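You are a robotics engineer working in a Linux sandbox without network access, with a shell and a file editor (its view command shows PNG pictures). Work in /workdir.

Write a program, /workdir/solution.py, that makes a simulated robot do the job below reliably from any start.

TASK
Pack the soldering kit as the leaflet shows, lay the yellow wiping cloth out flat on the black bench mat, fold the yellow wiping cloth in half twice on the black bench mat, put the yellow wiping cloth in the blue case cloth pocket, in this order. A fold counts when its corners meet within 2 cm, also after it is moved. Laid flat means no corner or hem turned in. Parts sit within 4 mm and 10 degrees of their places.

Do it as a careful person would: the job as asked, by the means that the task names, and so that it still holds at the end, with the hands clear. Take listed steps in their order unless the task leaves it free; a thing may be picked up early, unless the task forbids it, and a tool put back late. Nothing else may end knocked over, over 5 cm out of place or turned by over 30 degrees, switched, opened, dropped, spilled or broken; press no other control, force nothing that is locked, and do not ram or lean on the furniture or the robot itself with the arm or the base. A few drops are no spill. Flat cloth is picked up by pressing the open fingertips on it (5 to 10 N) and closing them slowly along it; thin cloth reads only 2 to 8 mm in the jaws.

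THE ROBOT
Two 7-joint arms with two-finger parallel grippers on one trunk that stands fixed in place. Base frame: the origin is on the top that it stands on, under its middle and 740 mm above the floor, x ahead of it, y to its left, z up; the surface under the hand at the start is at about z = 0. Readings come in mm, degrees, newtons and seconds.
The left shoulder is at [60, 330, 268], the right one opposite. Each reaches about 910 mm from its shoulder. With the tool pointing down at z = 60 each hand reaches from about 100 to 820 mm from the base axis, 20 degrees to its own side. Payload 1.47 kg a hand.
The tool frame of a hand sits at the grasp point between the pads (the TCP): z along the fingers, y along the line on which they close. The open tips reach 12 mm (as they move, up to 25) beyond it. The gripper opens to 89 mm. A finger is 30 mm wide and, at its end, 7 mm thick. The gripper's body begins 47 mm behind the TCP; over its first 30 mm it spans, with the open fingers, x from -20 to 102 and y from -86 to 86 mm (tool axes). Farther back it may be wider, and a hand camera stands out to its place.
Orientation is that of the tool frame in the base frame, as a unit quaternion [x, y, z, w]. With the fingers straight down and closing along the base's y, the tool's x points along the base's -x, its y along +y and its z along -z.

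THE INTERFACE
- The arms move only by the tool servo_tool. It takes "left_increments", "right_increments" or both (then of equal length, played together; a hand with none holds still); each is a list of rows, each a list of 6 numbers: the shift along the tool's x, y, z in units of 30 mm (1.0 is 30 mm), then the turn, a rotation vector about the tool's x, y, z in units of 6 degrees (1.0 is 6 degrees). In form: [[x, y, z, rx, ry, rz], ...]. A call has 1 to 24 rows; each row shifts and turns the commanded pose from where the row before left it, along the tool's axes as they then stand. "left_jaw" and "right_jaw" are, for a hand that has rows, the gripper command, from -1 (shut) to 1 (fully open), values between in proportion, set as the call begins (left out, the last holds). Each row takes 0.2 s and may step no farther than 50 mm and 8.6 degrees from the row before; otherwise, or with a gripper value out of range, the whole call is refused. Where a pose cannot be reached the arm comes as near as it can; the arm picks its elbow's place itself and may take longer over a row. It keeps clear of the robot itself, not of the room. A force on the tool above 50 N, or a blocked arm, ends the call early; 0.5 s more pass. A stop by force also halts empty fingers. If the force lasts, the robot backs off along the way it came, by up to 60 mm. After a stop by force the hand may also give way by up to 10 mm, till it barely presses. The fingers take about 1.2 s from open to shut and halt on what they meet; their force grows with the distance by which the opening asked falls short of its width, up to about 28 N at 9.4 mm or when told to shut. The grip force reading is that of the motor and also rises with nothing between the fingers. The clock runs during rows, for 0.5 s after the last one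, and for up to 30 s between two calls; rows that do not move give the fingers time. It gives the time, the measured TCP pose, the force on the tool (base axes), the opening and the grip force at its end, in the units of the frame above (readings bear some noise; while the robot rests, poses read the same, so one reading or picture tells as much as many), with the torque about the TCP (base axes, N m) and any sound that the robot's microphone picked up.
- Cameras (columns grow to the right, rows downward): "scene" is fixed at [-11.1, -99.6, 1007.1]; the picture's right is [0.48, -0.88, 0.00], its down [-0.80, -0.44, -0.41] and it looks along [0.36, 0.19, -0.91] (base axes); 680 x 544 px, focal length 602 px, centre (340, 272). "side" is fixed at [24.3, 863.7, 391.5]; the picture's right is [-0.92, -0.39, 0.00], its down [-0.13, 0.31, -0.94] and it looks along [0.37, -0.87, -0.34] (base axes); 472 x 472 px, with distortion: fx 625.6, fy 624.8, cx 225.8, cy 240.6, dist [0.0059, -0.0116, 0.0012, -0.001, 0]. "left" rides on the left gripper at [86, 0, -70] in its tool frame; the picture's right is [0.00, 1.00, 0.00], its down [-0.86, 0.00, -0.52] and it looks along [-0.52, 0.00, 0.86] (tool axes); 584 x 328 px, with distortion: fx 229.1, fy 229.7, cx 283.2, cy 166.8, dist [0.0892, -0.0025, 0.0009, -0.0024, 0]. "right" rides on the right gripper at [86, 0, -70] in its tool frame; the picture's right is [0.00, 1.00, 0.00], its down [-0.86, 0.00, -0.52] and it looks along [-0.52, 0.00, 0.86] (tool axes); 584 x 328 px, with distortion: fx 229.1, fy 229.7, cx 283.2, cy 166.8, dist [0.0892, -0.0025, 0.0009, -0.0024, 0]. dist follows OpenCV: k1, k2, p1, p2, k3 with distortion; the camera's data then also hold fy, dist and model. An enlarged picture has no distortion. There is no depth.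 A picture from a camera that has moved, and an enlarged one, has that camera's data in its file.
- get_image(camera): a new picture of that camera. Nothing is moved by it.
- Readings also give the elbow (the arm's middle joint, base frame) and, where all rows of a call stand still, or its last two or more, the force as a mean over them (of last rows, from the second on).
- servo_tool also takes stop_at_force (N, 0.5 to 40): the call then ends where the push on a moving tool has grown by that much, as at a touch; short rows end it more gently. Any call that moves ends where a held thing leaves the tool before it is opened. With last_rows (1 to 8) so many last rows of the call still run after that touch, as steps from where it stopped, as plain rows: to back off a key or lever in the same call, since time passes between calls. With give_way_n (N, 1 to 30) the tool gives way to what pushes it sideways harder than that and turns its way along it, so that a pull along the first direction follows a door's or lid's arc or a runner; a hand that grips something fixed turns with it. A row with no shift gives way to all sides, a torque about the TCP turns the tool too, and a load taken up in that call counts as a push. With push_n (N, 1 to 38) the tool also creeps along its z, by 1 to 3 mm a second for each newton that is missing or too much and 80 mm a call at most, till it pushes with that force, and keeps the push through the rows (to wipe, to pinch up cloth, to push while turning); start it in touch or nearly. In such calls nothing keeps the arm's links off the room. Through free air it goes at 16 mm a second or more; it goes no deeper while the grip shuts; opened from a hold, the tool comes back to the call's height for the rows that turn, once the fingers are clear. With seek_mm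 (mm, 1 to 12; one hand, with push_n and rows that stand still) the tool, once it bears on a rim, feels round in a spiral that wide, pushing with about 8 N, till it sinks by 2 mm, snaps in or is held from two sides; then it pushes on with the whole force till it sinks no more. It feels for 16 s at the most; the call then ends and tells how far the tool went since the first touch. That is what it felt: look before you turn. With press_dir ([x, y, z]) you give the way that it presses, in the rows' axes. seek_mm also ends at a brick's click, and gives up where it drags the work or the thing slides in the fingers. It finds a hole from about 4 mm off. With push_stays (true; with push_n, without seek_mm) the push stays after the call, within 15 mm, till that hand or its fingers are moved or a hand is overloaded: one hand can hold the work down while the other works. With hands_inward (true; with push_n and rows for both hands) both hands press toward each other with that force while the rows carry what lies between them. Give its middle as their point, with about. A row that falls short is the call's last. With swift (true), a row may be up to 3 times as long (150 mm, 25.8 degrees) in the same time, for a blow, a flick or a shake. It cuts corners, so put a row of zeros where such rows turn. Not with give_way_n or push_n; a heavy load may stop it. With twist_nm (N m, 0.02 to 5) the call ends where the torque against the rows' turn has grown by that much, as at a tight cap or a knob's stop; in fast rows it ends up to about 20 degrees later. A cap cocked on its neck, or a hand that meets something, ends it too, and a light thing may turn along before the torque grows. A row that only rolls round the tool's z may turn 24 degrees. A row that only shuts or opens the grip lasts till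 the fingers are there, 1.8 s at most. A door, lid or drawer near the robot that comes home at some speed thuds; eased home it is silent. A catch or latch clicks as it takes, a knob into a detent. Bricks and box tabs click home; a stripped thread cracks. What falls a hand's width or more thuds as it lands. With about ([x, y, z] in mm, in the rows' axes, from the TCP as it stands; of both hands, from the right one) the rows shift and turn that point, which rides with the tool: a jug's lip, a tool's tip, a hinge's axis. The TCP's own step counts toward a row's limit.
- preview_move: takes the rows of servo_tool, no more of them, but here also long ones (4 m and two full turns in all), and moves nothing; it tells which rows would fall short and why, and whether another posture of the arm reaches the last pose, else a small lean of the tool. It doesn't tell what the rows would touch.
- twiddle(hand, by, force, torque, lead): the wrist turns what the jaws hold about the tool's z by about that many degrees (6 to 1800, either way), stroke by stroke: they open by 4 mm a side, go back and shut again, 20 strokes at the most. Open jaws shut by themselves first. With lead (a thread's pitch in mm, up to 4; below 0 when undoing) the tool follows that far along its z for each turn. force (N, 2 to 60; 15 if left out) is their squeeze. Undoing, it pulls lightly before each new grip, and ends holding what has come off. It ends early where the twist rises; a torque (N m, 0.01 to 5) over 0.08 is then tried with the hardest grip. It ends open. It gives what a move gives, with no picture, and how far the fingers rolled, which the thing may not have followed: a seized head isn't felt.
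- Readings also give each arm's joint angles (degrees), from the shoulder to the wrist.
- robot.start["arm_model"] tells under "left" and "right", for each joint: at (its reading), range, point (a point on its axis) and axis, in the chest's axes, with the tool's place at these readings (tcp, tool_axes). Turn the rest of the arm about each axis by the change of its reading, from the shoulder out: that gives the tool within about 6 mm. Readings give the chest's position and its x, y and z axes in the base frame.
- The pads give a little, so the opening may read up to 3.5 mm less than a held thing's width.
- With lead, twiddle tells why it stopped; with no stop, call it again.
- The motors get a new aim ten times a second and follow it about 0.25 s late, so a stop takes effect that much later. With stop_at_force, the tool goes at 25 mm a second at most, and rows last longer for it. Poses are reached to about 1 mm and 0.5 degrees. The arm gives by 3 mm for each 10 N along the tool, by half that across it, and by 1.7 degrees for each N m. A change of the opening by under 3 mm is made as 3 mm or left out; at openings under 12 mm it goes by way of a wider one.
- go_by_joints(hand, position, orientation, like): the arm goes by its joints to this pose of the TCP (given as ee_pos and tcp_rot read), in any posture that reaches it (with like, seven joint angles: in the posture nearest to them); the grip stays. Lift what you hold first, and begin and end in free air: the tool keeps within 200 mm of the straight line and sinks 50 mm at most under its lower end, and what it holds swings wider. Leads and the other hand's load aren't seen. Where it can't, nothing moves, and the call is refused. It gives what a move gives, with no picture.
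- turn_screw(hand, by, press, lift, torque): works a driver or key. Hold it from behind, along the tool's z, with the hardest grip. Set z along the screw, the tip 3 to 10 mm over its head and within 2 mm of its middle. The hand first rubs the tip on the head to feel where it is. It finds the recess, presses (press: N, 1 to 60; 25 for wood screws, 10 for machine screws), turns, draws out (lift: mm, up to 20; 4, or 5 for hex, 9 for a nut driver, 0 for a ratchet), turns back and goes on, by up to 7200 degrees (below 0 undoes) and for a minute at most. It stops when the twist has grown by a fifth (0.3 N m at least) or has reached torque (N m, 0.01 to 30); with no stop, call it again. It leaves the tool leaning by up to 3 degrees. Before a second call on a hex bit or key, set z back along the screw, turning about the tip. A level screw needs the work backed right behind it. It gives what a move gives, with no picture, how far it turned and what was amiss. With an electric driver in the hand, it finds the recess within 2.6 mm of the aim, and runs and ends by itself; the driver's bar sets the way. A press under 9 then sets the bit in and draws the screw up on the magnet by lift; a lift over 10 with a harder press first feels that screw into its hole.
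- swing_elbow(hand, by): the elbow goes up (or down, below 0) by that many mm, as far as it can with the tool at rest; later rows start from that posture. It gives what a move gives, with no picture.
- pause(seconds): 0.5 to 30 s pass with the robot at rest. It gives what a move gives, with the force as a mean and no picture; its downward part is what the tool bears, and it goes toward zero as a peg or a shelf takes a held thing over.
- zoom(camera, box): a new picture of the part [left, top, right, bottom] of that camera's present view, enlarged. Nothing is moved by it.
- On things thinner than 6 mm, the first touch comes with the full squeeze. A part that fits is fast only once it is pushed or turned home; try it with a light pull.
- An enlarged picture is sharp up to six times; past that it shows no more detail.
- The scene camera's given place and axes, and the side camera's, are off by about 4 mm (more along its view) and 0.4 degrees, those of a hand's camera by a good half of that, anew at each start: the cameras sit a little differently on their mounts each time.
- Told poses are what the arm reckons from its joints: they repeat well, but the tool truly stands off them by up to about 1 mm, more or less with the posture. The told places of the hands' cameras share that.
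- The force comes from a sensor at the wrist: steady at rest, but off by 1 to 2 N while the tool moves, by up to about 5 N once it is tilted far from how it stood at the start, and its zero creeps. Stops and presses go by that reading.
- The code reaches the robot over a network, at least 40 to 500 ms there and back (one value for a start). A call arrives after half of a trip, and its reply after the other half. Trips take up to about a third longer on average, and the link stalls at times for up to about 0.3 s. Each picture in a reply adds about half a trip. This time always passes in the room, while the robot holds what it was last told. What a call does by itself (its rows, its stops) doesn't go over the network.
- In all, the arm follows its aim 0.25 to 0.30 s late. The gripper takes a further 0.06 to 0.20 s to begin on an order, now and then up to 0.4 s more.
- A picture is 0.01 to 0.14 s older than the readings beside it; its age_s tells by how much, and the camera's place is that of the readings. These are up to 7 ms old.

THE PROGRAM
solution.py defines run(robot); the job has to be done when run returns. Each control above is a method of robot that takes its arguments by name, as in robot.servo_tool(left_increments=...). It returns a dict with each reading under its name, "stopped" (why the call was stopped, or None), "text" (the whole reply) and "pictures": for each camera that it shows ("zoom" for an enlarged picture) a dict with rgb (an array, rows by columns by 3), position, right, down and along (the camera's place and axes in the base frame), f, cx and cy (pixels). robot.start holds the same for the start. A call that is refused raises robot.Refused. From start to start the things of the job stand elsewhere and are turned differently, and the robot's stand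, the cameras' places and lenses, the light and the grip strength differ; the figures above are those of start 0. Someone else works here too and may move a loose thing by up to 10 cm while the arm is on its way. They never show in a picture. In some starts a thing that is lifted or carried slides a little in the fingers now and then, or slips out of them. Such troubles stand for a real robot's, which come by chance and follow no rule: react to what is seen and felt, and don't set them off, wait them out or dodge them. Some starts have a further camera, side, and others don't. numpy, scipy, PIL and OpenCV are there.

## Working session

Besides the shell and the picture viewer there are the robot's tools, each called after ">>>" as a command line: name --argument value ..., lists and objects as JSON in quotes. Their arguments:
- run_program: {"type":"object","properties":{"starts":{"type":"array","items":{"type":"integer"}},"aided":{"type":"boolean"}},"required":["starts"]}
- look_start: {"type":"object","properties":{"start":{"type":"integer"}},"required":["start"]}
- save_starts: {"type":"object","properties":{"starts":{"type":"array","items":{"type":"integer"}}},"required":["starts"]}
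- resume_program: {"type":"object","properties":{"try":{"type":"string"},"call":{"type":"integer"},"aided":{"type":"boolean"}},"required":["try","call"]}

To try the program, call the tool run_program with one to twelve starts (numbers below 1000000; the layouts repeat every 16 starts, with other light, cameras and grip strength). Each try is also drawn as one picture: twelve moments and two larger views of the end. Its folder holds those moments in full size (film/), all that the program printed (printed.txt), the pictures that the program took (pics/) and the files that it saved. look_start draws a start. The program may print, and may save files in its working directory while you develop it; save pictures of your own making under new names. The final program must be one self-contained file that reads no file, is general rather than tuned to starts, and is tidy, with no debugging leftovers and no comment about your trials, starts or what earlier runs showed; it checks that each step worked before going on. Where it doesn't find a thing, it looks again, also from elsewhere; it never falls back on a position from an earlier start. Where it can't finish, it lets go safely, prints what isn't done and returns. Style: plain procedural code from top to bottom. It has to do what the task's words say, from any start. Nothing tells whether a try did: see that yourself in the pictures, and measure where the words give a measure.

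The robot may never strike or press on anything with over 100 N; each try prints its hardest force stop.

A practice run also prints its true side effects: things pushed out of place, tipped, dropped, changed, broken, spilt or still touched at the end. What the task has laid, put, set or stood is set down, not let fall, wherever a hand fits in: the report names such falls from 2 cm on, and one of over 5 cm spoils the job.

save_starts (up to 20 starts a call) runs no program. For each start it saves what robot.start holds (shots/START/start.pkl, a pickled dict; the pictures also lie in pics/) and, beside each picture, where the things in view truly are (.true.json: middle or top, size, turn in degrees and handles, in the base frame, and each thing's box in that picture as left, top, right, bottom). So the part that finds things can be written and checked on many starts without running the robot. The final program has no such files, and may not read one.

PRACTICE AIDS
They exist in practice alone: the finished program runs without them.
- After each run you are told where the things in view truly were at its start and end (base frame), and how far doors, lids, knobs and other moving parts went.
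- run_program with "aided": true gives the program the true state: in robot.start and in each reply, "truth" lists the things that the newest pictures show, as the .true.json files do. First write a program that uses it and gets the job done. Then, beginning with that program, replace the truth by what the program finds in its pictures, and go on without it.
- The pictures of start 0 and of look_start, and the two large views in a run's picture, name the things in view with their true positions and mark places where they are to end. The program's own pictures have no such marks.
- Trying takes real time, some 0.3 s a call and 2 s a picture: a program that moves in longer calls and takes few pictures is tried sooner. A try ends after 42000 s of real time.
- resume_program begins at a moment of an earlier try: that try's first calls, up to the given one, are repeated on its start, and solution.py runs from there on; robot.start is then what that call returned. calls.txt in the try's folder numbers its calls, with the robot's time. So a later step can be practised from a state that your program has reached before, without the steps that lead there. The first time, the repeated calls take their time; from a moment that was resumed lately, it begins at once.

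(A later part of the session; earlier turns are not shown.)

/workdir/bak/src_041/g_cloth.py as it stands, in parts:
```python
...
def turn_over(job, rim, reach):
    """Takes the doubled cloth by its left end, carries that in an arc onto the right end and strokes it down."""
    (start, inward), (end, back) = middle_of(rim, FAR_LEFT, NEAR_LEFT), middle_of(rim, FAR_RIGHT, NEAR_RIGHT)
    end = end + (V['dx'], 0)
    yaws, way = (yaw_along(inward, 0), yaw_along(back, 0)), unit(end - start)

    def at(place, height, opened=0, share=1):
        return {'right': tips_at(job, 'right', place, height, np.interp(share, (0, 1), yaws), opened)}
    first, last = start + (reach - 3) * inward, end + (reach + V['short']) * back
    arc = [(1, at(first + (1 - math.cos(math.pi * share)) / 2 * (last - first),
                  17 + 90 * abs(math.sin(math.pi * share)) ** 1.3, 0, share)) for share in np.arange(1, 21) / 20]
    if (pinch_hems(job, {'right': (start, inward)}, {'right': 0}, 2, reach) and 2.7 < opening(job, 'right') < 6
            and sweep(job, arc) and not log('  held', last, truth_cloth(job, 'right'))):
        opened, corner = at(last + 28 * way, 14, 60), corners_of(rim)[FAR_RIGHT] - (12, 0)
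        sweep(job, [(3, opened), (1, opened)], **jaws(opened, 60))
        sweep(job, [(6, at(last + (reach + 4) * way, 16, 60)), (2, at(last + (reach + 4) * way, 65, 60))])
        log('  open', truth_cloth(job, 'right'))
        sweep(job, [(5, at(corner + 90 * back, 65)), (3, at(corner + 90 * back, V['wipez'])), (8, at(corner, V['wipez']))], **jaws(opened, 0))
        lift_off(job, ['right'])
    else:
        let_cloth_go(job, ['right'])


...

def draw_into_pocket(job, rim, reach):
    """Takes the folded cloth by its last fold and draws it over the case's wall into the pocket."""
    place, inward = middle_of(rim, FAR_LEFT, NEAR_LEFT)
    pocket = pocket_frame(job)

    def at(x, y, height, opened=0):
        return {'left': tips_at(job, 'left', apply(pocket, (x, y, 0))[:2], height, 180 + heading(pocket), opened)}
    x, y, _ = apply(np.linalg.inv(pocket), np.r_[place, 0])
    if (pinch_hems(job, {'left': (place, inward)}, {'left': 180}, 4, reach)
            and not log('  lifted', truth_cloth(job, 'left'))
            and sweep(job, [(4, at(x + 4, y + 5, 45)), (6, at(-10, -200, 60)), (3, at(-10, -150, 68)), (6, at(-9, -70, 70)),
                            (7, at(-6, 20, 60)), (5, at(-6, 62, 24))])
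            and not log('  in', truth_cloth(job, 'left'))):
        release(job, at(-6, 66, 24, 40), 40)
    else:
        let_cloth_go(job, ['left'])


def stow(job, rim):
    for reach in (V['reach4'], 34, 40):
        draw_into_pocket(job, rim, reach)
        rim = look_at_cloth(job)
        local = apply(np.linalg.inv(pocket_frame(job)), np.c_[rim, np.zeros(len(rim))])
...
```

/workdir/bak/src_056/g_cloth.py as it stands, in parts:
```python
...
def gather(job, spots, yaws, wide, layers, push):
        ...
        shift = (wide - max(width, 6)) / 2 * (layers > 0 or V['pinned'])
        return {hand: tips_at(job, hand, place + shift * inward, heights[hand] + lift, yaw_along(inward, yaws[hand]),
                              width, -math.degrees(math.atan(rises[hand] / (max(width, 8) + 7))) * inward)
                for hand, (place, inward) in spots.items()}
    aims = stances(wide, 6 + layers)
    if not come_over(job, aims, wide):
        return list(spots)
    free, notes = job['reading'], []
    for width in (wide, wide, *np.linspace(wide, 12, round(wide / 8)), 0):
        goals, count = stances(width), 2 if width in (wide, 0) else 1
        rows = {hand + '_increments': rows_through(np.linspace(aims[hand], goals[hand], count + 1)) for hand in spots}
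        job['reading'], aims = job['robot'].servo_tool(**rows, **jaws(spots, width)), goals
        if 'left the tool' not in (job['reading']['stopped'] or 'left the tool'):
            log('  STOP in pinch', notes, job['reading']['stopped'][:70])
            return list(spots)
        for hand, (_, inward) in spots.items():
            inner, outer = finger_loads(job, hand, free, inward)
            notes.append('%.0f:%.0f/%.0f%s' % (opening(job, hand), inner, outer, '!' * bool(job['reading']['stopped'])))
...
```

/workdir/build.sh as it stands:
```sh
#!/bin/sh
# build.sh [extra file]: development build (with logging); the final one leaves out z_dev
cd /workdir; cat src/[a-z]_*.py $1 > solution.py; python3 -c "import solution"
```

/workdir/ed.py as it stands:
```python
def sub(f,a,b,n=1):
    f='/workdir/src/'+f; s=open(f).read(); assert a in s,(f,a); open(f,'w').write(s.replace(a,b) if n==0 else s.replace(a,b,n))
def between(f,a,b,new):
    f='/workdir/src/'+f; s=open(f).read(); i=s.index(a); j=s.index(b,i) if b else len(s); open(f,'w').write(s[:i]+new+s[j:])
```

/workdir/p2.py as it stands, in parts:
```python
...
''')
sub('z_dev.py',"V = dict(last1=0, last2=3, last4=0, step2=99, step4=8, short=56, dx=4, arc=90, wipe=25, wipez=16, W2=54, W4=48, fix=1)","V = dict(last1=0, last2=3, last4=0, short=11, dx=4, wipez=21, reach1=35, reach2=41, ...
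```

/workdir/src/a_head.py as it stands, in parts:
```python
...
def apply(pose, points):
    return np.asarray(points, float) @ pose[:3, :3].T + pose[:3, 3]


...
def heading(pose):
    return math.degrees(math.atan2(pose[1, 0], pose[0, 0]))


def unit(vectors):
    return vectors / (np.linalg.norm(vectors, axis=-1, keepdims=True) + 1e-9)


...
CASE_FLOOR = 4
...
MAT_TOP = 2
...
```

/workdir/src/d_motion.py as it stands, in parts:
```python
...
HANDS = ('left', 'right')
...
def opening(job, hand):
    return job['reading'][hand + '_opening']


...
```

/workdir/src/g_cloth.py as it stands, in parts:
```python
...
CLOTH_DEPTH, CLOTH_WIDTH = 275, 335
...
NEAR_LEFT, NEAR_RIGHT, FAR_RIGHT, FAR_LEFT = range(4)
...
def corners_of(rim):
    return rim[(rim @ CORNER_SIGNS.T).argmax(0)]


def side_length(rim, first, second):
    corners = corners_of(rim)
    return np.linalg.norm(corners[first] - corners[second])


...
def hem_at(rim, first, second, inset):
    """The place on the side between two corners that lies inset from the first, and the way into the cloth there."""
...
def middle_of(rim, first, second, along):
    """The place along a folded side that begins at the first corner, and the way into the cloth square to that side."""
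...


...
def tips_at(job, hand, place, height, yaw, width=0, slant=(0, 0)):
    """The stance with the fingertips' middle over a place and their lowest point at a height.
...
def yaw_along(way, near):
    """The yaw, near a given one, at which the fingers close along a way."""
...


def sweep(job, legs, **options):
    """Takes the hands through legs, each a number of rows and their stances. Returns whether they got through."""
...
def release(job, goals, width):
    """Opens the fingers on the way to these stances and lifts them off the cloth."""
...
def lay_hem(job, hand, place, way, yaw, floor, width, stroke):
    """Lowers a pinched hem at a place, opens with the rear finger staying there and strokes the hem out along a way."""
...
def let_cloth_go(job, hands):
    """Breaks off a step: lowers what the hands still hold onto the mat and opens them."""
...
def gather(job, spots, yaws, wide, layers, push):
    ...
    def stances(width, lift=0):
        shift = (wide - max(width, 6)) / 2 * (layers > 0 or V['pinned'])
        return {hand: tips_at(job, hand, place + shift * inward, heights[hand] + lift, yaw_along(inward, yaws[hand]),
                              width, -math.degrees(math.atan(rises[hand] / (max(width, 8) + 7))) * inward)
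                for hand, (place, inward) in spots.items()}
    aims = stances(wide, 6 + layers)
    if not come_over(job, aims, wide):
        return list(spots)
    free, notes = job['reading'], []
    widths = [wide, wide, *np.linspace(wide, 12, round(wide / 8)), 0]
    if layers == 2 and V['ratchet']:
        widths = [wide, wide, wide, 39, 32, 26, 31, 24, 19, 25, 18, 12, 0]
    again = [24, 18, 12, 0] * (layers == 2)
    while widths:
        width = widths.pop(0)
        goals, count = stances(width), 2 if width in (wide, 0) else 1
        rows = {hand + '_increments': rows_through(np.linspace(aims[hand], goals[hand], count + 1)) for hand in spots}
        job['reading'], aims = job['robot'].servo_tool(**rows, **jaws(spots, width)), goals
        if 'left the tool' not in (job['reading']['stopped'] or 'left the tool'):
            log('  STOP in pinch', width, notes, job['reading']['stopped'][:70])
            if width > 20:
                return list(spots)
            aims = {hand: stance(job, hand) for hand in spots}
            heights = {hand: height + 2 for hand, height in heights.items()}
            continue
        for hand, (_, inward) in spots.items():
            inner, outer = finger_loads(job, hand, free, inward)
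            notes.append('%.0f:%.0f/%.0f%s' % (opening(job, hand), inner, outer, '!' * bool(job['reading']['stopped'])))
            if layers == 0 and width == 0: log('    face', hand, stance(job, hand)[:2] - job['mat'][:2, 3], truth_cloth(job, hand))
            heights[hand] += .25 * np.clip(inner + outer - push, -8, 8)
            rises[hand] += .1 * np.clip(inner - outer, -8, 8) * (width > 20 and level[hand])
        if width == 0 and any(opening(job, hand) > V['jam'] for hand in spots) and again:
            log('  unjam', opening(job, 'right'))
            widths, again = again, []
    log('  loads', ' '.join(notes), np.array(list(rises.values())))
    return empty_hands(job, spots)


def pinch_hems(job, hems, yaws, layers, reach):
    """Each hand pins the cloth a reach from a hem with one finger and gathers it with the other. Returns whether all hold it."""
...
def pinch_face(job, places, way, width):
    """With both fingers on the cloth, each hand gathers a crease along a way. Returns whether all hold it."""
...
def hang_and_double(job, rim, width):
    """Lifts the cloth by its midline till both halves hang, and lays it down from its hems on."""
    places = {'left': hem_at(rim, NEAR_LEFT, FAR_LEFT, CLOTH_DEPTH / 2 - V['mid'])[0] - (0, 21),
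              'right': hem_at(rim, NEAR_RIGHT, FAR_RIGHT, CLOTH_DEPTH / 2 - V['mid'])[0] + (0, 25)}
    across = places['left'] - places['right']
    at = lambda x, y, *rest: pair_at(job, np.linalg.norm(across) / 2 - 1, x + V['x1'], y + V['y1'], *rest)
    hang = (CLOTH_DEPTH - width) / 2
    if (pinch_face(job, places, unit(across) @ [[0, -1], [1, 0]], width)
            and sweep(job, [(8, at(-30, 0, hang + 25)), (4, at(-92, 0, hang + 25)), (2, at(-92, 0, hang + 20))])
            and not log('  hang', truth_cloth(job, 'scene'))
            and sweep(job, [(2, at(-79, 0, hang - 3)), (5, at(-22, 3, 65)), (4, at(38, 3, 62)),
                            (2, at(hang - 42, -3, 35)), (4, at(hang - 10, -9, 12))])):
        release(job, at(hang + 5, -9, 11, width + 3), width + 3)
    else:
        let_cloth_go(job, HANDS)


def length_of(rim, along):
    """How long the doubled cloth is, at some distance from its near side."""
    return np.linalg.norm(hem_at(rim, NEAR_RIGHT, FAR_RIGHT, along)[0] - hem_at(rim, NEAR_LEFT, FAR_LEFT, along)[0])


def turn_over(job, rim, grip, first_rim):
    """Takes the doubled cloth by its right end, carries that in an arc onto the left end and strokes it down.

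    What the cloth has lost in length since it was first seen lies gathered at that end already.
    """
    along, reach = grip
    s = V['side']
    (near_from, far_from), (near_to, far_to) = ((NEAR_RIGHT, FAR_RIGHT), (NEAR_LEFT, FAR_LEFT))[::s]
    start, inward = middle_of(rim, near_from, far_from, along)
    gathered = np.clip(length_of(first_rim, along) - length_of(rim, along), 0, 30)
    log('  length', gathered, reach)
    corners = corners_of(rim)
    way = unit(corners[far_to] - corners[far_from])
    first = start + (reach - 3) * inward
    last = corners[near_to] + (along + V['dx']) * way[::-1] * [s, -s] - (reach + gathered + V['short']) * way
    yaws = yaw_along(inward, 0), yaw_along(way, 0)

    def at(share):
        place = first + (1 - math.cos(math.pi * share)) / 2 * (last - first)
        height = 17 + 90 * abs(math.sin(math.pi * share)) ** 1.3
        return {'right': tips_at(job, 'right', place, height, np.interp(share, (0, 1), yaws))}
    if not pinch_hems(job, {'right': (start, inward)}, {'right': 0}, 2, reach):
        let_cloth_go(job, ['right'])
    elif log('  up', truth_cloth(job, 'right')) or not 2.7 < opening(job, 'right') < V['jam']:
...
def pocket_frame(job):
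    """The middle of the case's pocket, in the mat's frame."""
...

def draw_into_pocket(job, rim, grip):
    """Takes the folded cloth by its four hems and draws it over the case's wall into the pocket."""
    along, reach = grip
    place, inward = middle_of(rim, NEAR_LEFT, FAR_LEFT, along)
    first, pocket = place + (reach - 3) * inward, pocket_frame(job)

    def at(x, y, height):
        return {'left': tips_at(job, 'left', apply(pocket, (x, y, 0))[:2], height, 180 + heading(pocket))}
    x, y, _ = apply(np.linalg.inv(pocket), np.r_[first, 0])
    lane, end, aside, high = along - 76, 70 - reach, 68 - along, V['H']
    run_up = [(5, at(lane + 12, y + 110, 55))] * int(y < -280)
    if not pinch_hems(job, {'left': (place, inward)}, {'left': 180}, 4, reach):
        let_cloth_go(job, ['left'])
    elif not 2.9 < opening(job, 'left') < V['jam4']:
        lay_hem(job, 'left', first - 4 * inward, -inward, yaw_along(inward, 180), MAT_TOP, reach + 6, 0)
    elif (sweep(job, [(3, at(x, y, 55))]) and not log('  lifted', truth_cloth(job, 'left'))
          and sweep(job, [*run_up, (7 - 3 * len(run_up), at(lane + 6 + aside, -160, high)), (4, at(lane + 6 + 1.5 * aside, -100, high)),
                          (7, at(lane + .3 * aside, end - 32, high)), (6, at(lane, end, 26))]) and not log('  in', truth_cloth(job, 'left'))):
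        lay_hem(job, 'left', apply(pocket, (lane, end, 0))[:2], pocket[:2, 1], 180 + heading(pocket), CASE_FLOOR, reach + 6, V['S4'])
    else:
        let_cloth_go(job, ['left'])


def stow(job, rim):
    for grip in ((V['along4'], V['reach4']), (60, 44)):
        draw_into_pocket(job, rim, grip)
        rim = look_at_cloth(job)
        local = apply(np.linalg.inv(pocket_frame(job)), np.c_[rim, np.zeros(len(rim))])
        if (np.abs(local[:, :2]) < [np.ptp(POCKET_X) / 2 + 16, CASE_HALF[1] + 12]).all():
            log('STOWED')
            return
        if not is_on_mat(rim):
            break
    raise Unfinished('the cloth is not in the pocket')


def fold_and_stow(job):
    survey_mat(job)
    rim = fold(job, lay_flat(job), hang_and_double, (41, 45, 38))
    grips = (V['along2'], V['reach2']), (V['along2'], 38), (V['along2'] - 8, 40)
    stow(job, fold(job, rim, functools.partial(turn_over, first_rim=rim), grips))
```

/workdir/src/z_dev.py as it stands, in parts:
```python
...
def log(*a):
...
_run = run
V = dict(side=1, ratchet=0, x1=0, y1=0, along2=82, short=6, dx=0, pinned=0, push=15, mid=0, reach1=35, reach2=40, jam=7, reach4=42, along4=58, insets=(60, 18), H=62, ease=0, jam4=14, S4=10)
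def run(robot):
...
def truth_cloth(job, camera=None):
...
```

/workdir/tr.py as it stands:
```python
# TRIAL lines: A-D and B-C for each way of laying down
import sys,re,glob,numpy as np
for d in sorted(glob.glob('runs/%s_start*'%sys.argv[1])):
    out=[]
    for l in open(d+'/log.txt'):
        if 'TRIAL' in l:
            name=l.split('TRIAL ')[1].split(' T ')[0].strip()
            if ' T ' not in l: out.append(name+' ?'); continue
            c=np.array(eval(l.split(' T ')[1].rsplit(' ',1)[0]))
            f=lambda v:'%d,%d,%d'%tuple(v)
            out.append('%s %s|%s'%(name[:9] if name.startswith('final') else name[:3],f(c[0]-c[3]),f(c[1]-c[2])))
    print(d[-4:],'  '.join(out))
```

View /workdir/v/m.png

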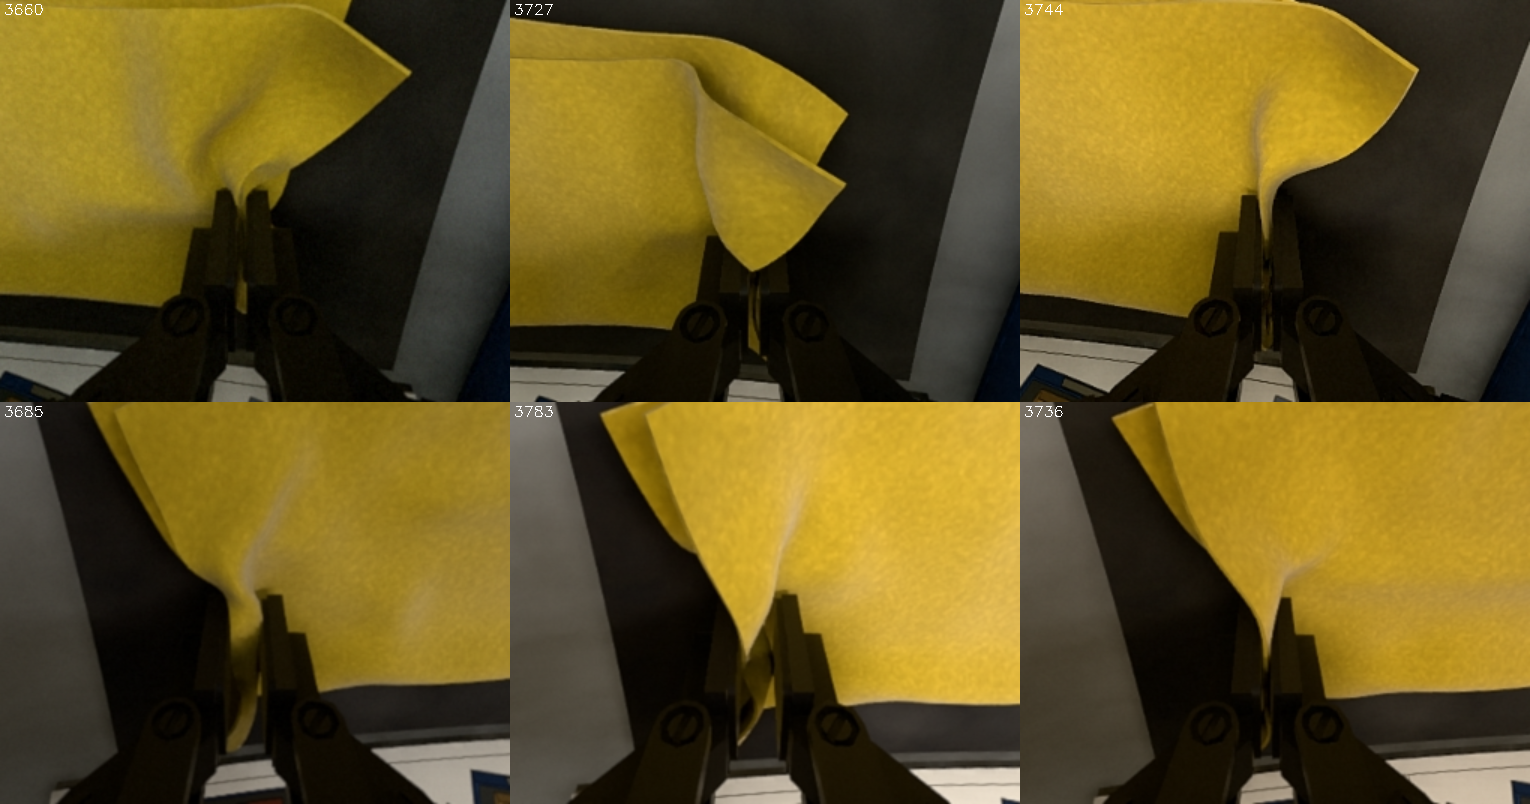

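```bash
cd /workdir
sed -n '/^def hang_and_double/,/^def length_of/p' bak/src_055/g_cloth.py; python3 tr.py 055 | grep -i "toward" | cut -c1-150; for s in 3727 3667 3744 3801 3821; do echo == $s; awk '/FOLDED/{n++} n==2' runs/057_start$s/log.txt | grep "loads\|lifted\| in T\|cloth" | cut -d']' -f2- | cut -c1-150; done
```

```text
def hang_and_double(job, rim, width):
    """Lifts the cloth by its midline till both halves hang, and lays it down from its hems on."""
    places = {'left': hem_at(rim, NEAR_LEFT, FAR_LEFT, CLOTH_DEPTH / 2 - V['mid'])[0] - (0, 21),
              'right': hem_at(rim, NEAR_RIGHT, FAR_RIGHT, CLOTH_DEPTH / 2 - V['mid'])[0] + (0, 25)}
    across = places['left'] - places['right']
    at = functools.partial(pair_at, job, np.linalg.norm(across) / 2 - 1)
    hang, x, y, end = (CLOTH_DEPTH - width) / 2, -32, 3, -9
    if (pinch_face(job, places, {hand: yaw_along(across, 0) + INWARD[hand] for hand in HANDS}, width)
            and sweep(job, [(8, at((places['left'][0] + places['right'][0]) / 2, 0, hang + 25)),
                            (4, at(x, y, hang + 25)), (2, at(x, y, hang + 20))])
            and sweep(job, [(2, at(x + 13, y, hang - 3)), (8, at(x + hang - 18, end, 35)), (4, at(x + hang + 22, end, 12))])):
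        release(job, at(x + hang + 37, end, 11, width + 3), width + 3)
    else:
        let_cloth_go(job, HANDS)


def length_of(rim, along):
== 3727
   loads 43:2/3 43:3/2 44:1/6 36:4/5 28:7/2 19:3/5 11:3/5 4:9/2 [3.3]
   lifted T [[9, -177, 4], [-10, -152, 8], [-6, -168, 5], [14, -154, 8]] 0.21
   in T [[60, 224, 22], [40, 243, 11], [42, 227, 9], [62, 240, 12]] 0.23
 cloth [[38, 397], [43, 228], [181, 229], [183, 395]] 0.271 T [[60, 224, 22], [40, 242, 11], [42, 226, 9], [61, 245, 12]] 0.26
== 3667
   loads 51:2/4 51:1/5 51:6/2 43:6/3 36:1/7 27:7/-0 21:2/7 13:3/7 4:-12/16 [3.7]
   lifted T [[4, -173, 3], [-10, -151, 8], [-6, -169, 4], [70, -63, 45]] 0.21
   in T [[41, 230, 6], [28, 255, 11], [28, 235, 9], [44, 249, 14]] 0.23
 cloth [[31, 408], [32, 235], [169, 234], [176, 394]] 0.273 T [[44, 227, 5], [28, 253, 11], [29, 233, 8], [44, 260, 12]] 0.26
== 3744
   loads 44:2/3 44:2/3 45:3/4 36:4/4 28:4/3 27:-1/6 13:5/7 6:13/-1 [3.3]
   lifted T [[10, -203, 1], [1, -161, 8], [-5, -173, 9], [0, -136, 10]] 0.23
   in T [[51, 222, 40], [41, 249, 9], [38, 232, 9], [43, 251, 11]] 0.25
 cloth [[34, 401], [39, 235], [176, 239], [178, 394]] 0.257 T [[51, 224, 35], [41, 249, 9], [38, 232, 8], [43, 251, 10]] 0.27
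== 3801
   loads 51:3/0 51:2/4 51:2/4 41:5/4 35:4/5 27:7/0 11:7/-2 12:-0/11 3:14/-3 [4.1]
   lifted T [[22, -190, 3], [-12, -151, 11], [-5, -173, 8], [19, -125, 8]] 0.23
   in T [[72, 221, 50], [40, 232, 12], [46, 225, 28], [70, 254, 13]] 0.23
 cloth [[38, 394], [44, 234], [188, 234], [182, 380]] 0.243 T [[72, 221, 50], [41, 232, 12], [46, 225, 28], [71, 254, 13]] 0.25
== 3821
   loads 44:2/3 45:4/3 45:4/3 36:5/2 28:3/4 19:3/5 11:3/5 5:9/1 [3.5]
   lifted T [[-1, -193, 3], [-10, -138, 6], [-5, -159, 5], [11, -147, 22]] 0.22
   in T [[45, 226, 33], [43, 261, 7], [46, 242, 5], [58, 249, 24]] 0.23
 cloth [[38, 400], [52, 229], [181, 238], [183, 386]] 0.252 T [[47, 226, 30], [44, 265, 7], [48, 245, 5], [59, 252, 24]] 0.26
```

```bash
cd /workdir; python3 t70.py 057 -1 3727 3667 3744 3801 3821 3685
```

```text
(no output)
```

View /workdir/v/m.png

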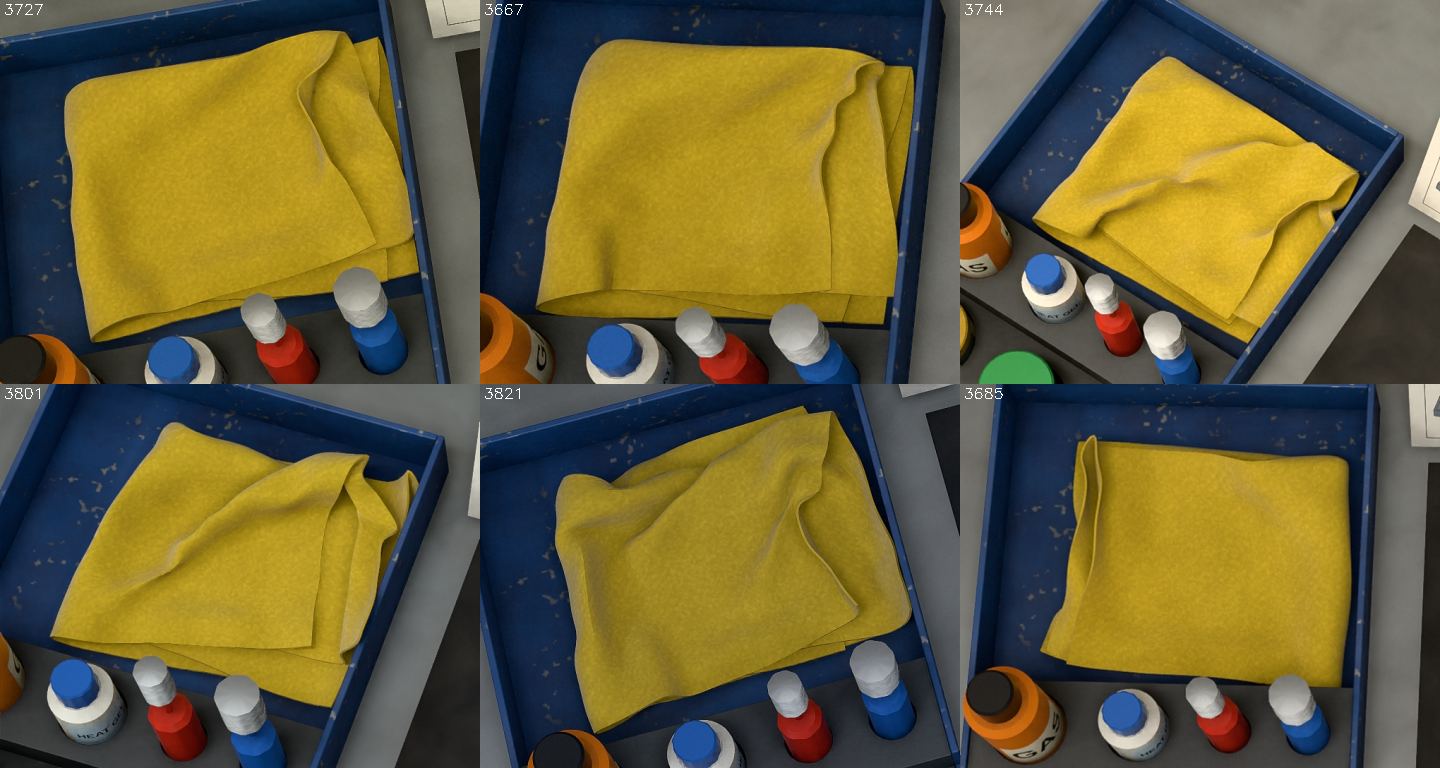

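```bash
cd /workdir; python3 tr.py 055 | cut -c1-130 | head -70; sed -n '/^def hang_and_double/,/^def length_of/p' runs/055_start3280/solution.py 2>/dev/null | head -60
```

```text
3266 han -36,3,5|-2,10,-5  bas -12,0,4|-3,3,2  dy0 -7,7,3|-4,9,3  bru -2,7,5|-5,12,3  ste -4,2,5|-7,6,2  low -3,6,5|-4,9,2  sla -9
3280 han -21,3,-1|-2,9,-4  bas -11,-2,2|-3,3,2  dy0 -10,4,2|-3,9,2  bru -5,5,4|-3,11,3  ste -4,2,6|-6,9,3  low -4,3,6|-6,8,3  sla 
3297 han -4,-4,1|-19,-3,23  bas -7,-5,1|15,-5,-9  dy0 -4,-4,1|16,-3,-9  bru -3,-5,1|18,-3,-8  ste -4,-6,1|15,-5,-8  low -3,-5,1|14
3315 han -10,19,26|-1,16,25  bas 14,12,19|21,6,-7  dy0 24,13,-7|20,8,-3  bru 23,9,-4|19,12,-9  ste 22,4,-1|10,4,-11  low 24,8,-2|1
3332 han -21,1,-2|-5,9,-3  bas -7,1,6|-2,4,1  dy0 -5,3,6|-4,9,2  bru -4,4,6|-2,9,2  ste -5,3,6|-5,8,3  low -6,3,5|-5,7,3  sla -11,
3349 han -17,6,0|-10,10,-7  bas -5,3,3|-13,6,0  dy0 -4,7,3|-13,9,2  bru -6,4,3|-8,9,2  ste -8,2,3|-11,5,1  low -5,5,3|-9,8,3  sla 
3366 han -18,4,-1|-5,11,-3  bas -7,1,5|-3,4,1  dy0 -5,4,4|-3,10,2  bru -5,5,4|-3,10,2  ste -5,4,2|-7,9,-1  low -5,4,2|-5,8,0  sla 
3383 han -17,3,0|-5,11,-3  bas -4,2,4|-4,7,3  dy0 -3,4,4|-4,9,4  bru -5,3,3|-5,11,4  ste -6,1,4|-7,7,3  low -6,1,3|-7,8,4  sla -9,
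3400 han -25,-2,-2|-3,11,-3  bas -7,0,5|-3,5,1  dy0 -5,4,4|-3,12,2  bru -5,5,4|-3,13,2  ste -5,2,5|-6,9,3  low -5,3,5|-5,10,3  sla
3417 han -17,3,0|-1,11,-3  bas -4,1,7|-2,5,2  dy0 -4,3,6|-3,9,2  bru -4,4,6|-5,10,3  ste -6,2,6|-6,7,3  low -4,4,5|-6,9,3  sla -10
3434 han -12,-2,-2|-5,7,26  bas -7,-6,2|18,0,-8  dy0 -6,0,2|18,-2,-8  bru -10,-6,3|23,3,-6  ste -10,-8,2|15,-1,-11  low -9,-5,3|15
3452 han -13,-2,-2|-2,-1,25  bas -7,-7,3|18,-7,-10  dy0 -6,-4,2|20,-4,-8  bru -8,-7,2|22,-4,-8  ste -10,-10,2|21,-9,-8  low -8,-8,
def hang_and_double(job, rim, width):
    """Lifts the cloth by its midline till both halves hang, and lays it down from its hems on."""
    places = {'left': hem_at(rim, NEAR_LEFT, FAR_LEFT, CLOTH_DEPTH / 2 - V['mid'])[0] - (0, 21),
              'right': hem_at(rim, NEAR_RIGHT, FAR_RIGHT, CLOTH_DEPTH / 2 - V['mid'])[0] + (0, 25)}
    across = places['left'] - places['right']
    at = functools.partial(pair_at, job, np.linalg.norm(across) / 2 - 1)
    hang, x, y, end = (CLOTH_DEPTH - width) / 2, -32, 3, -9
    if (pinch_face(job, places, {hand: yaw_along(across, 0) + INWARD[hand] for hand in HANDS}, width)
            and sweep(job, [(8, at((places['left'][0] + places['right'][0]) / 2, 0, hang + 25)),
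                            (4, at(x, y, hang + 25)), (2, at(x, y, hang + 20))])
            and sweep(job, [(2, at(x + 13, y, hang - 3)), (8, at(x + hang - 18, end, 35)), (4, at(x + hang + 22, end, 12))])):
        release(job, at(x + hang + 37, end, 11, width + 3), width + 3)
    else:
        let_cloth_go(job, HANDS)


def length_of(rim, along):
def hang_and_double(job, rim, width):
    places = {'left': hem_at(rim, NEAR_LEFT, FAR_LEFT, CLOTH_DEPTH / 2 - V['mid'])[0] - (0, 21),
              'right': hem_at(rim, NEAR_RIGHT, FAR_RIGHT, CLOTH_DEPTH / 2 - V['mid'])[0] + (0, 25)}
    across = places['left'] - places['right']
    half = np.linalg.norm(across) / 2 - 1
    at = functools.partial(pair_at, job, half)
    hang, x = (CLOTH_DEPTH - width) / 2, -32
    E = x + hang + 22
    ways = {
        'base': (x, 3, [(2, (x + 13, 3, hang - 3)), (8, (x + hang - 18, -9, 35)), (4, (E, -9, 12))], 0),
        'dy0': (x, -3, [(2, (x + 13, -3, hang - 3)), (8, (x + hang - 18, -3, 35)), (4, (E, -3, 12))], 0),
        'brush': (x - 60, 3, [(2, (x - 47, 3, hang - 6)), (4, (x + 22, 3, hang - 14)), (7, (x + hang - 18, -9, 35)), (4, (E, -9, 12))], 0),
        'steep': (x - 10, 3, [(3, (x - 6, 3, hang - 16)), (7, (x + hang - 50, -9, 35)), (5, (E, -9, 12))], 0),
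        'lowdrag': (x - 50, 3, [(2, (x - 37, 3, hang - 3)), (8, (x + hang - 68, -9, 35)), (4, (E - 50, -9, 16)), (4, (E, -9, 12))], 0),
        'slack': (x, 3, [(2, (x + 13, 3, hang - 3)), (8, (x + hang - 18, -9, 35)), (4, (E, -9, 12))], -7),
        'toward': (-x - 10, -9, [(2, (-x - 23, -9, hang - 3)), (8, (-x - hang + 8, 3, 35)), (4, (-E - 10, 3, 12))], 0),
        'middrag': (x - 60, 3, [(2, (x - 47, 3, hang - 3)), (5, (x + 10, -3, 65)), (4, (x + 70, -9, 62)), (2, (x + hang - 10, -9, 35)), (4, (E, -9, 12))], 0),
    }
    def lay(name):
        x0, y0, legs, slack = ways[name]
        return (sweep(job, [(6, at(x0 + (20 if name != 'toward' else -20), y0, hang + 15)), (2, at(x0, y0, hang + 25)), (2, at(x0, y0, hang + 20))])
                and sweep(job, [(n, pair_at(job, half + slack, *p)) for n, p in legs]))
    if not (pinch_face(job, places, {hand: yaw_along(across, 0) + INWARD[hand] for hand in HANDS}, width)
            and sweep(job, [(8, at((places['left'][0] + places['right'][0]) / 2, 0, hang + 25))])):
        return let_cloth_go(job, HANDS)
    log('TRIAL hang', truth_cloth(job, 'scene'))
    scores = {}
    for name in ways:
        if not lay(name):
            log('TRIAL broke', name)
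            return let_cloth_go(job, HANDS)
        t = corners_now(job, -15 if name != 'toward' else 5)
        log('TRIAL', name, t)
        if t and name != 'toward':
            c = np.array(eval(t[2:].rsplit(' ', 1)[0]))
            scores[name] = max(np.linalg.norm(c[0] - c[3] - [-3, 1, 4]), np.linalg.norm(c[1] - c[2] - [-3, 3, 2]))
    best = min(scores, key=scores.get) if scores else 'base'
    if lay(best):
        log('TRIAL final', best, corners_now(job, -15))
        release(job, at(x + hang + 37, -9, 11, width + 3), width + 3)
    else:
        let_cloth_go(job, HANDS)
```

```bash
cd /workdir; grep -h "TRIAL toward" runs/055_*/log.txt | cut -d']' -f2- | cut -c1-120; grep -h "PACKED\|  cloth \|] cloth" runs/057_start3707/log.txt | cut -c1-170 | head -8; sed -n '/^def survey_mat/,/^def /p' src/e_look.py; sed -n '/^def lookouts/,/^def /p' src/e_look.py
```

```text
 TRIAL toward T [[1, 178, 3], [1, -159, 3], [6, -164, 3], [1, 176, 4]] 0.51
 TRIAL toward T [[2, 178, 3], [5, -160, 3], [8, -164, 4], [2, 175, 5]] 0.5
 TRIAL toward T [[-2, 170, 3], [-15, -169, 3], [14, -160, 3], [1, 176, 4]] 0.51
 TRIAL toward T [[-18, 185, 3], [-9, -152, 3], [17, -165, 3], [15, 165, 3]] 0.52
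 TRIAL toward T [[1, 179, 3], [7, -159, 3], [8, -165, 4], [2, 174, 4]] 0.5
 TRIAL toward T [[2, 177, 3], [-15, -161, 3], [-1, -167, 3], [4, 170, 4]] 0.49
 TRIAL toward T [[3, 174, 3], [7, -160, 4], [7, -165, 6], [2, 173, 6]] 0.5
 TRIAL toward T [[2, 179, 3], [8, -158, 3], [8, -163, 4], [2, 174, 5]] 0.5
 TRIAL toward T [[0, 180, 3], [5, -156, 3], [6, -163, 4], [0, 175, 5]] 0.5
 TRIAL toward T [[0, 178, 3], [7, -159, 3], [7, -164, 4], [1, 174, 5]] 0.5
 TRIAL toward T [[0, 169, 3], [-13, -165, 4], [18, -159, 3], [-2, 178, 5]] 0.51
 TRIAL toward T [[1, 173, 3], [-9, -164, 3], [17, -159, 3], [4, 174, 4]] 0.51
[ 934 352.6 #249] PACKED
[ 992 376.8 #263] cloth [[-147, -148], [-154, -326], [117, -353], [125, -121]] 0.633 T [[-149, -148, 3], [-157, -327, 1], [117, -354, 1], [122, -120, 4]] 0.64
[1063 397.6 #276] cloth [[-126, -128], [-136, -318], [137, -344], [115, -8]] 0.792 T [[-126, -147, 3], [-139, -318, 1], [137, -345, 1], [113, -7, 4]] 0.81
[1611 444.1 #302] cloth [[-136, 163], [-134, -160], [145, -169], [140, 166]] 0.983 T [[-139, 162, 6], [-135, -160, 3], [143, -168, 3], [137, 166, 5]] 0.98
[1915 488.9 #331] cloth [[-5, 167], [-4, -179], [135, -179], [133, 157]] 0.516 T [[-7, 167, 7], [-7, -165, 9], [-6, -177, 8], [-4, 160, 3]] 0.51
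[2268 523.1 #355] cloth [[-17, -6], [10, -195], [134, -178], [136, -24]] 0.272 T [[9, -196, 1], [-8, -157, 10], [-6, -177, 8], [105, -12, 33]] 0.28
[2782 567.7 #385] cloth [[33, 395], [53, 231], [192, 238], [182, 394]] 0.256 T [[63, 225, 35], [49, 248, 11], [51, 229, 8], [158, 395, 38]] 0.26
def survey_mat(job):
    """Measures the cleared mat from close by, and with it sets the scene camera's error right once more."""
    park(job, ['right'])
    views, edges = [], mat_edges(job['case'])
    for y, yaw in ((-70, 0), (130, 90), (30, 180)):
        travel(job, 'left', view_stance('left', apply(job['mat'], (0, y, 0)), yaw, 250))
        views.append(take(job, 'left', block_around(job['mat'], np.add(MAT_HALF, 20), MAT_TOP)))
    mat, _, support = snap(views, edges, job['mat'], (10, 10, 0, 0, 0, 2), 12, (1, 1, 1, .2, .2, .2))
    park(job)
    view = take(job, 'scene', block_around(job['mat'], np.add(MAT_HALF, 40), MAT_TOP))
    _, mount, agreement = snap([view], edges, mat, (0,) * 6, 12, (4, 4, 6, .4, .4, .4))
    log('mat', job['mat'][:2, 3], mat[:2, 3], heading(mat), support, agreement)
    if min(support, agreement) > .4:
        job['mat'], job['mounts']['scene'] = mat, job['mounts']['scene'] @ mount


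def loose(job):
def lookouts(job):
    """Views of the mat and of the case from the hands' cameras, taken one by one as they are asked for."""
    for hand, base, place, yaw in (('left', 'mat', (-70, 30), 90), ('right', 'mat', (-70, -60), -90),
                                   ('left', 'mat', (0, 0), 0), ('left', 'case', (0, 0), 90)):
        park(job, [other(hand)])
        travel(job, hand, view_stance(hand, apply(job[base], (*place, 0)), yaw, 230))
        yield take(job, hand)


def survey_parts(job, names):
```

```bash
cd /workdir; cp -r src bak/src_057; cat > /tmp/p.py <<'P'
from ed import *
f='g_cloth.py'
between(f,"    widths = [wide, wide, *np.linspace","        goals, count = stances(width)", '''    for width in (wide, wide, *np.linspace(wide, 12, round(wide / 8)), 0):
''')
between(f,"        if width == 0 and any(opening(job, hand) > V['jam']","    log('  loads'", '')
between(f,"    at = lambda x, y, *rest: pair_at","def length_of(", '''    at = functools.partial(pair_at, job, np.linalg.norm(across) / 2 - 1)
    hang, y, end, more = (CLOTH_DEPTH - width) / 2, -5 - V['shift'], -5, V['more']
    x = 140 - hang - more
    if (pinch_face(job, places, unit(across) @ [[0, -1], [1, 0]], width)
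            and sweep(job, [(8, at(30, y, hang + 25)), (7, at(140, y, hang + 25)), (2, at(140, y, hang + 20))])
            and not log('  hang', truth_cloth(job, 'scene'))
            and sweep(job, [(2, at(127, y, hang - 3)), *[(4, at(90, y, 85)), (2, at(90 - more, y, 82))] * (more > 0),
                            (5 if more else 8, at(x + 18, end, 35)), (4, at(x - 22, end, 12))])):
        release(job, at(x - 37, end, 11, width + 3), width + 3)
    else:
        let_cloth_go(job, HANDS)


''')
sub(f,'''    """How long the doubled cloth is, at some distance from its near side."""
    return np.linalg.norm(hem_at(rim, NEAR_RIGHT, FAR_RIGHT, along)[0] - hem_at(rim, NEAR_LEFT, FAR_LEFT, along)[0])''',
'''    """How long the doubled cloth is, at some distance from its far side."""
    return np.linalg.norm(hem_at(rim, FAR_RIGHT, NEAR_RIGHT, along)[0] - hem_at(rim, FAR_LEFT, NEAR_LEFT, along)[0])''')
sub(f,"by its right end, carries that in an arc onto the left end","by its left end, carries that in an arc onto the right end")
between(f,"    s = V['side']","    yaws = yaw_along(inward, 0)", '''    start, inward = middle_of(rim, FAR_LEFT, NEAR_LEFT, along)
    gathered = np.clip(length_of(first_rim, along) - length_of(rim, along), 0, 30)
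    log('  length', gathered, reach)
    corners = corners_of(rim)
    way = unit(corners[NEAR_RIGHT] - corners[NEAR_LEFT])
    first = start + (reach - 3) * inward
    last = corners[FAR_RIGHT] + (along + V['dx']) * way[::-1] * [1, -1] - (reach + gathered + V['short']) * way
''')
between(f,"def draw_into_pocket(","def stow(", '''def draw_into_pocket(job, rim, reach):
    """Takes the folded cloth by its last fold and draws it over the case's wall into the pocket."""
    place, inward = middle_of(rim, NEAR_LEFT, FAR_LEFT, side_length(rim, NEAR_LEFT, FAR_LEFT) / 2)
    first, pocket = place + (reach - 3) * inward, pocket_frame(job)

    def at(x, y, height):
        return {'left': tips_at(job, 'left', apply(pocket, (x, y, 0))[:2], height, 180 + heading(pocket))}
    x, y, _ = apply(np.linalg.inv(pocket), np.r_[first, 0])
    lane, end = -6, 82 - reach
    if not pinch_hems(job, {'left': (place, inward)}, {'left': 180}, 4, reach):
        let_cloth_go(job, ['left'])
    elif not 2.9 < opening(job, 'left') < V['jam4']:
        lay_hem(job, 'left', first - 4 * inward, -inward, yaw_along(inward, 180), MAT_TOP, reach + 6, 0)
    elif (sweep(job, [(3, at(x, y + V['lead'], V['H0']))]) and not log('  lifted', truth_cloth(job, 'left'))
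          and sweep(job, [(5, at(lane + 12, y + 120, V['H0'])), (4, at(lane + 6, -160, 62)), (4, at(lane + 6, -100, 62)),
                          (7, at(lane, end - 32, 62)), (4, at(lane, end, 26))]) and not log('  in', truth_cloth(job, 'left'))):
        lay_hem(job, 'left', apply(pocket, (lane, end, 0))[:2], pocket[:2, 1], 180 + heading(pocket), CASE_FLOOR, reach + 2, 10)
    else:
        let_cloth_go(job, ['left'])


''')
sub(f,"for grip in ((V['along4'], V['reach4']), (60, 44)):\n        draw_into_pocket(job, rim, grip)","for reach in (V['reach4'], 40):\n        draw_into_pocket(job, rim, reach)")
sub(f,"(V['along2'], 38), (V['along2'] - 8, 40)","(V['along2'], 38), (V['along2'], 38), (V['along2'] - 8, 36)")
sub('z_dev.py',"side=1, ratchet=0, x1=0, y1=0, along2=82, short=6,","shift=12, more=0, lead=0, H0=55, along2=82, short=4,")
P
python3 - <<'P'
exec(open('/tmp/p.py').read())
P
cat > /tmp/e.py <<'P'
VARIANTS = [dict(shift=a, more=b, reach2=c, along2=d, reach4=e, lead=f, H0=g) for a, b, c, d, e, f, g in [
    (12, 0, 40, 82, 36, 0, 55), (12, 25, 36, 82, 43, 30, 30), (6, 0, 36, 76, 36, 30, 30),
    (12, 25, 40, 76, 43, 0, 55), (12, 0, 33, 82, 36, 30, 30), (6, 25, 40, 82, 43, 30, 30)]]
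P
./build.sh /tmp/e.py && python3 mock.py 14 3534 3566; for n in 14 3534; do tail -4 /tmp/mock/x_start$n/log.txt | cut -c1-120; done; python3 -c "
L=[11,5,3,12,15,8,1,4,10,14,0,2]
print([3840+16*k+l for k,l in enumerate(L)], 3840//16%6)"
```

```text
Not done: the cloth is not in the pocket
14 ok, sim 579
Not done: the cloth is not in the pocket
3534 ok, sim 579
Not done: the cloth is not in the pocket
3566 ok, sim 579
[  20 579.4 #635] cloth [[-103, -130], [-130, -319], [139, -350], [103, -140]] 0.488 T [[-112, -140, 16], [-135, -324, 1
[  20 579.4 #635] NOT DONE the cloth is not in the pocket
[  20 579.4 #635]   rewinding left [52.4, -32.6, -18.2, 125.2, -9.7, 86.2, -142.4]
[  20 579.4 #636]   rewinding right [47.5, -19.4, -11.0, 120.8, -3.7, 78.3, -142.1]
[  21 578.7 #634] cloth [[-103, -130], [-130, -319], [139, -350], [103, -140]] 0.488 T [[-112, -140, 16], [-135, -324, 1
[  21 578.7 #634] NOT DONE the cloth is not in the pocket
[  21 578.7 #634]   rewinding left [52.4, -32.6, -18.2, 125.2, -9.7, 86.2, -142.4]
[  21 578.7 #635]   rewinding right [47.5, -19.4, -11.0, 120.8, -3.7, 78.3, -142.1]
[3851, 3861, 3875, 3900, 3919, 3928, 3937, 3956, 3978, 3998, 4000, 4018] 0
```

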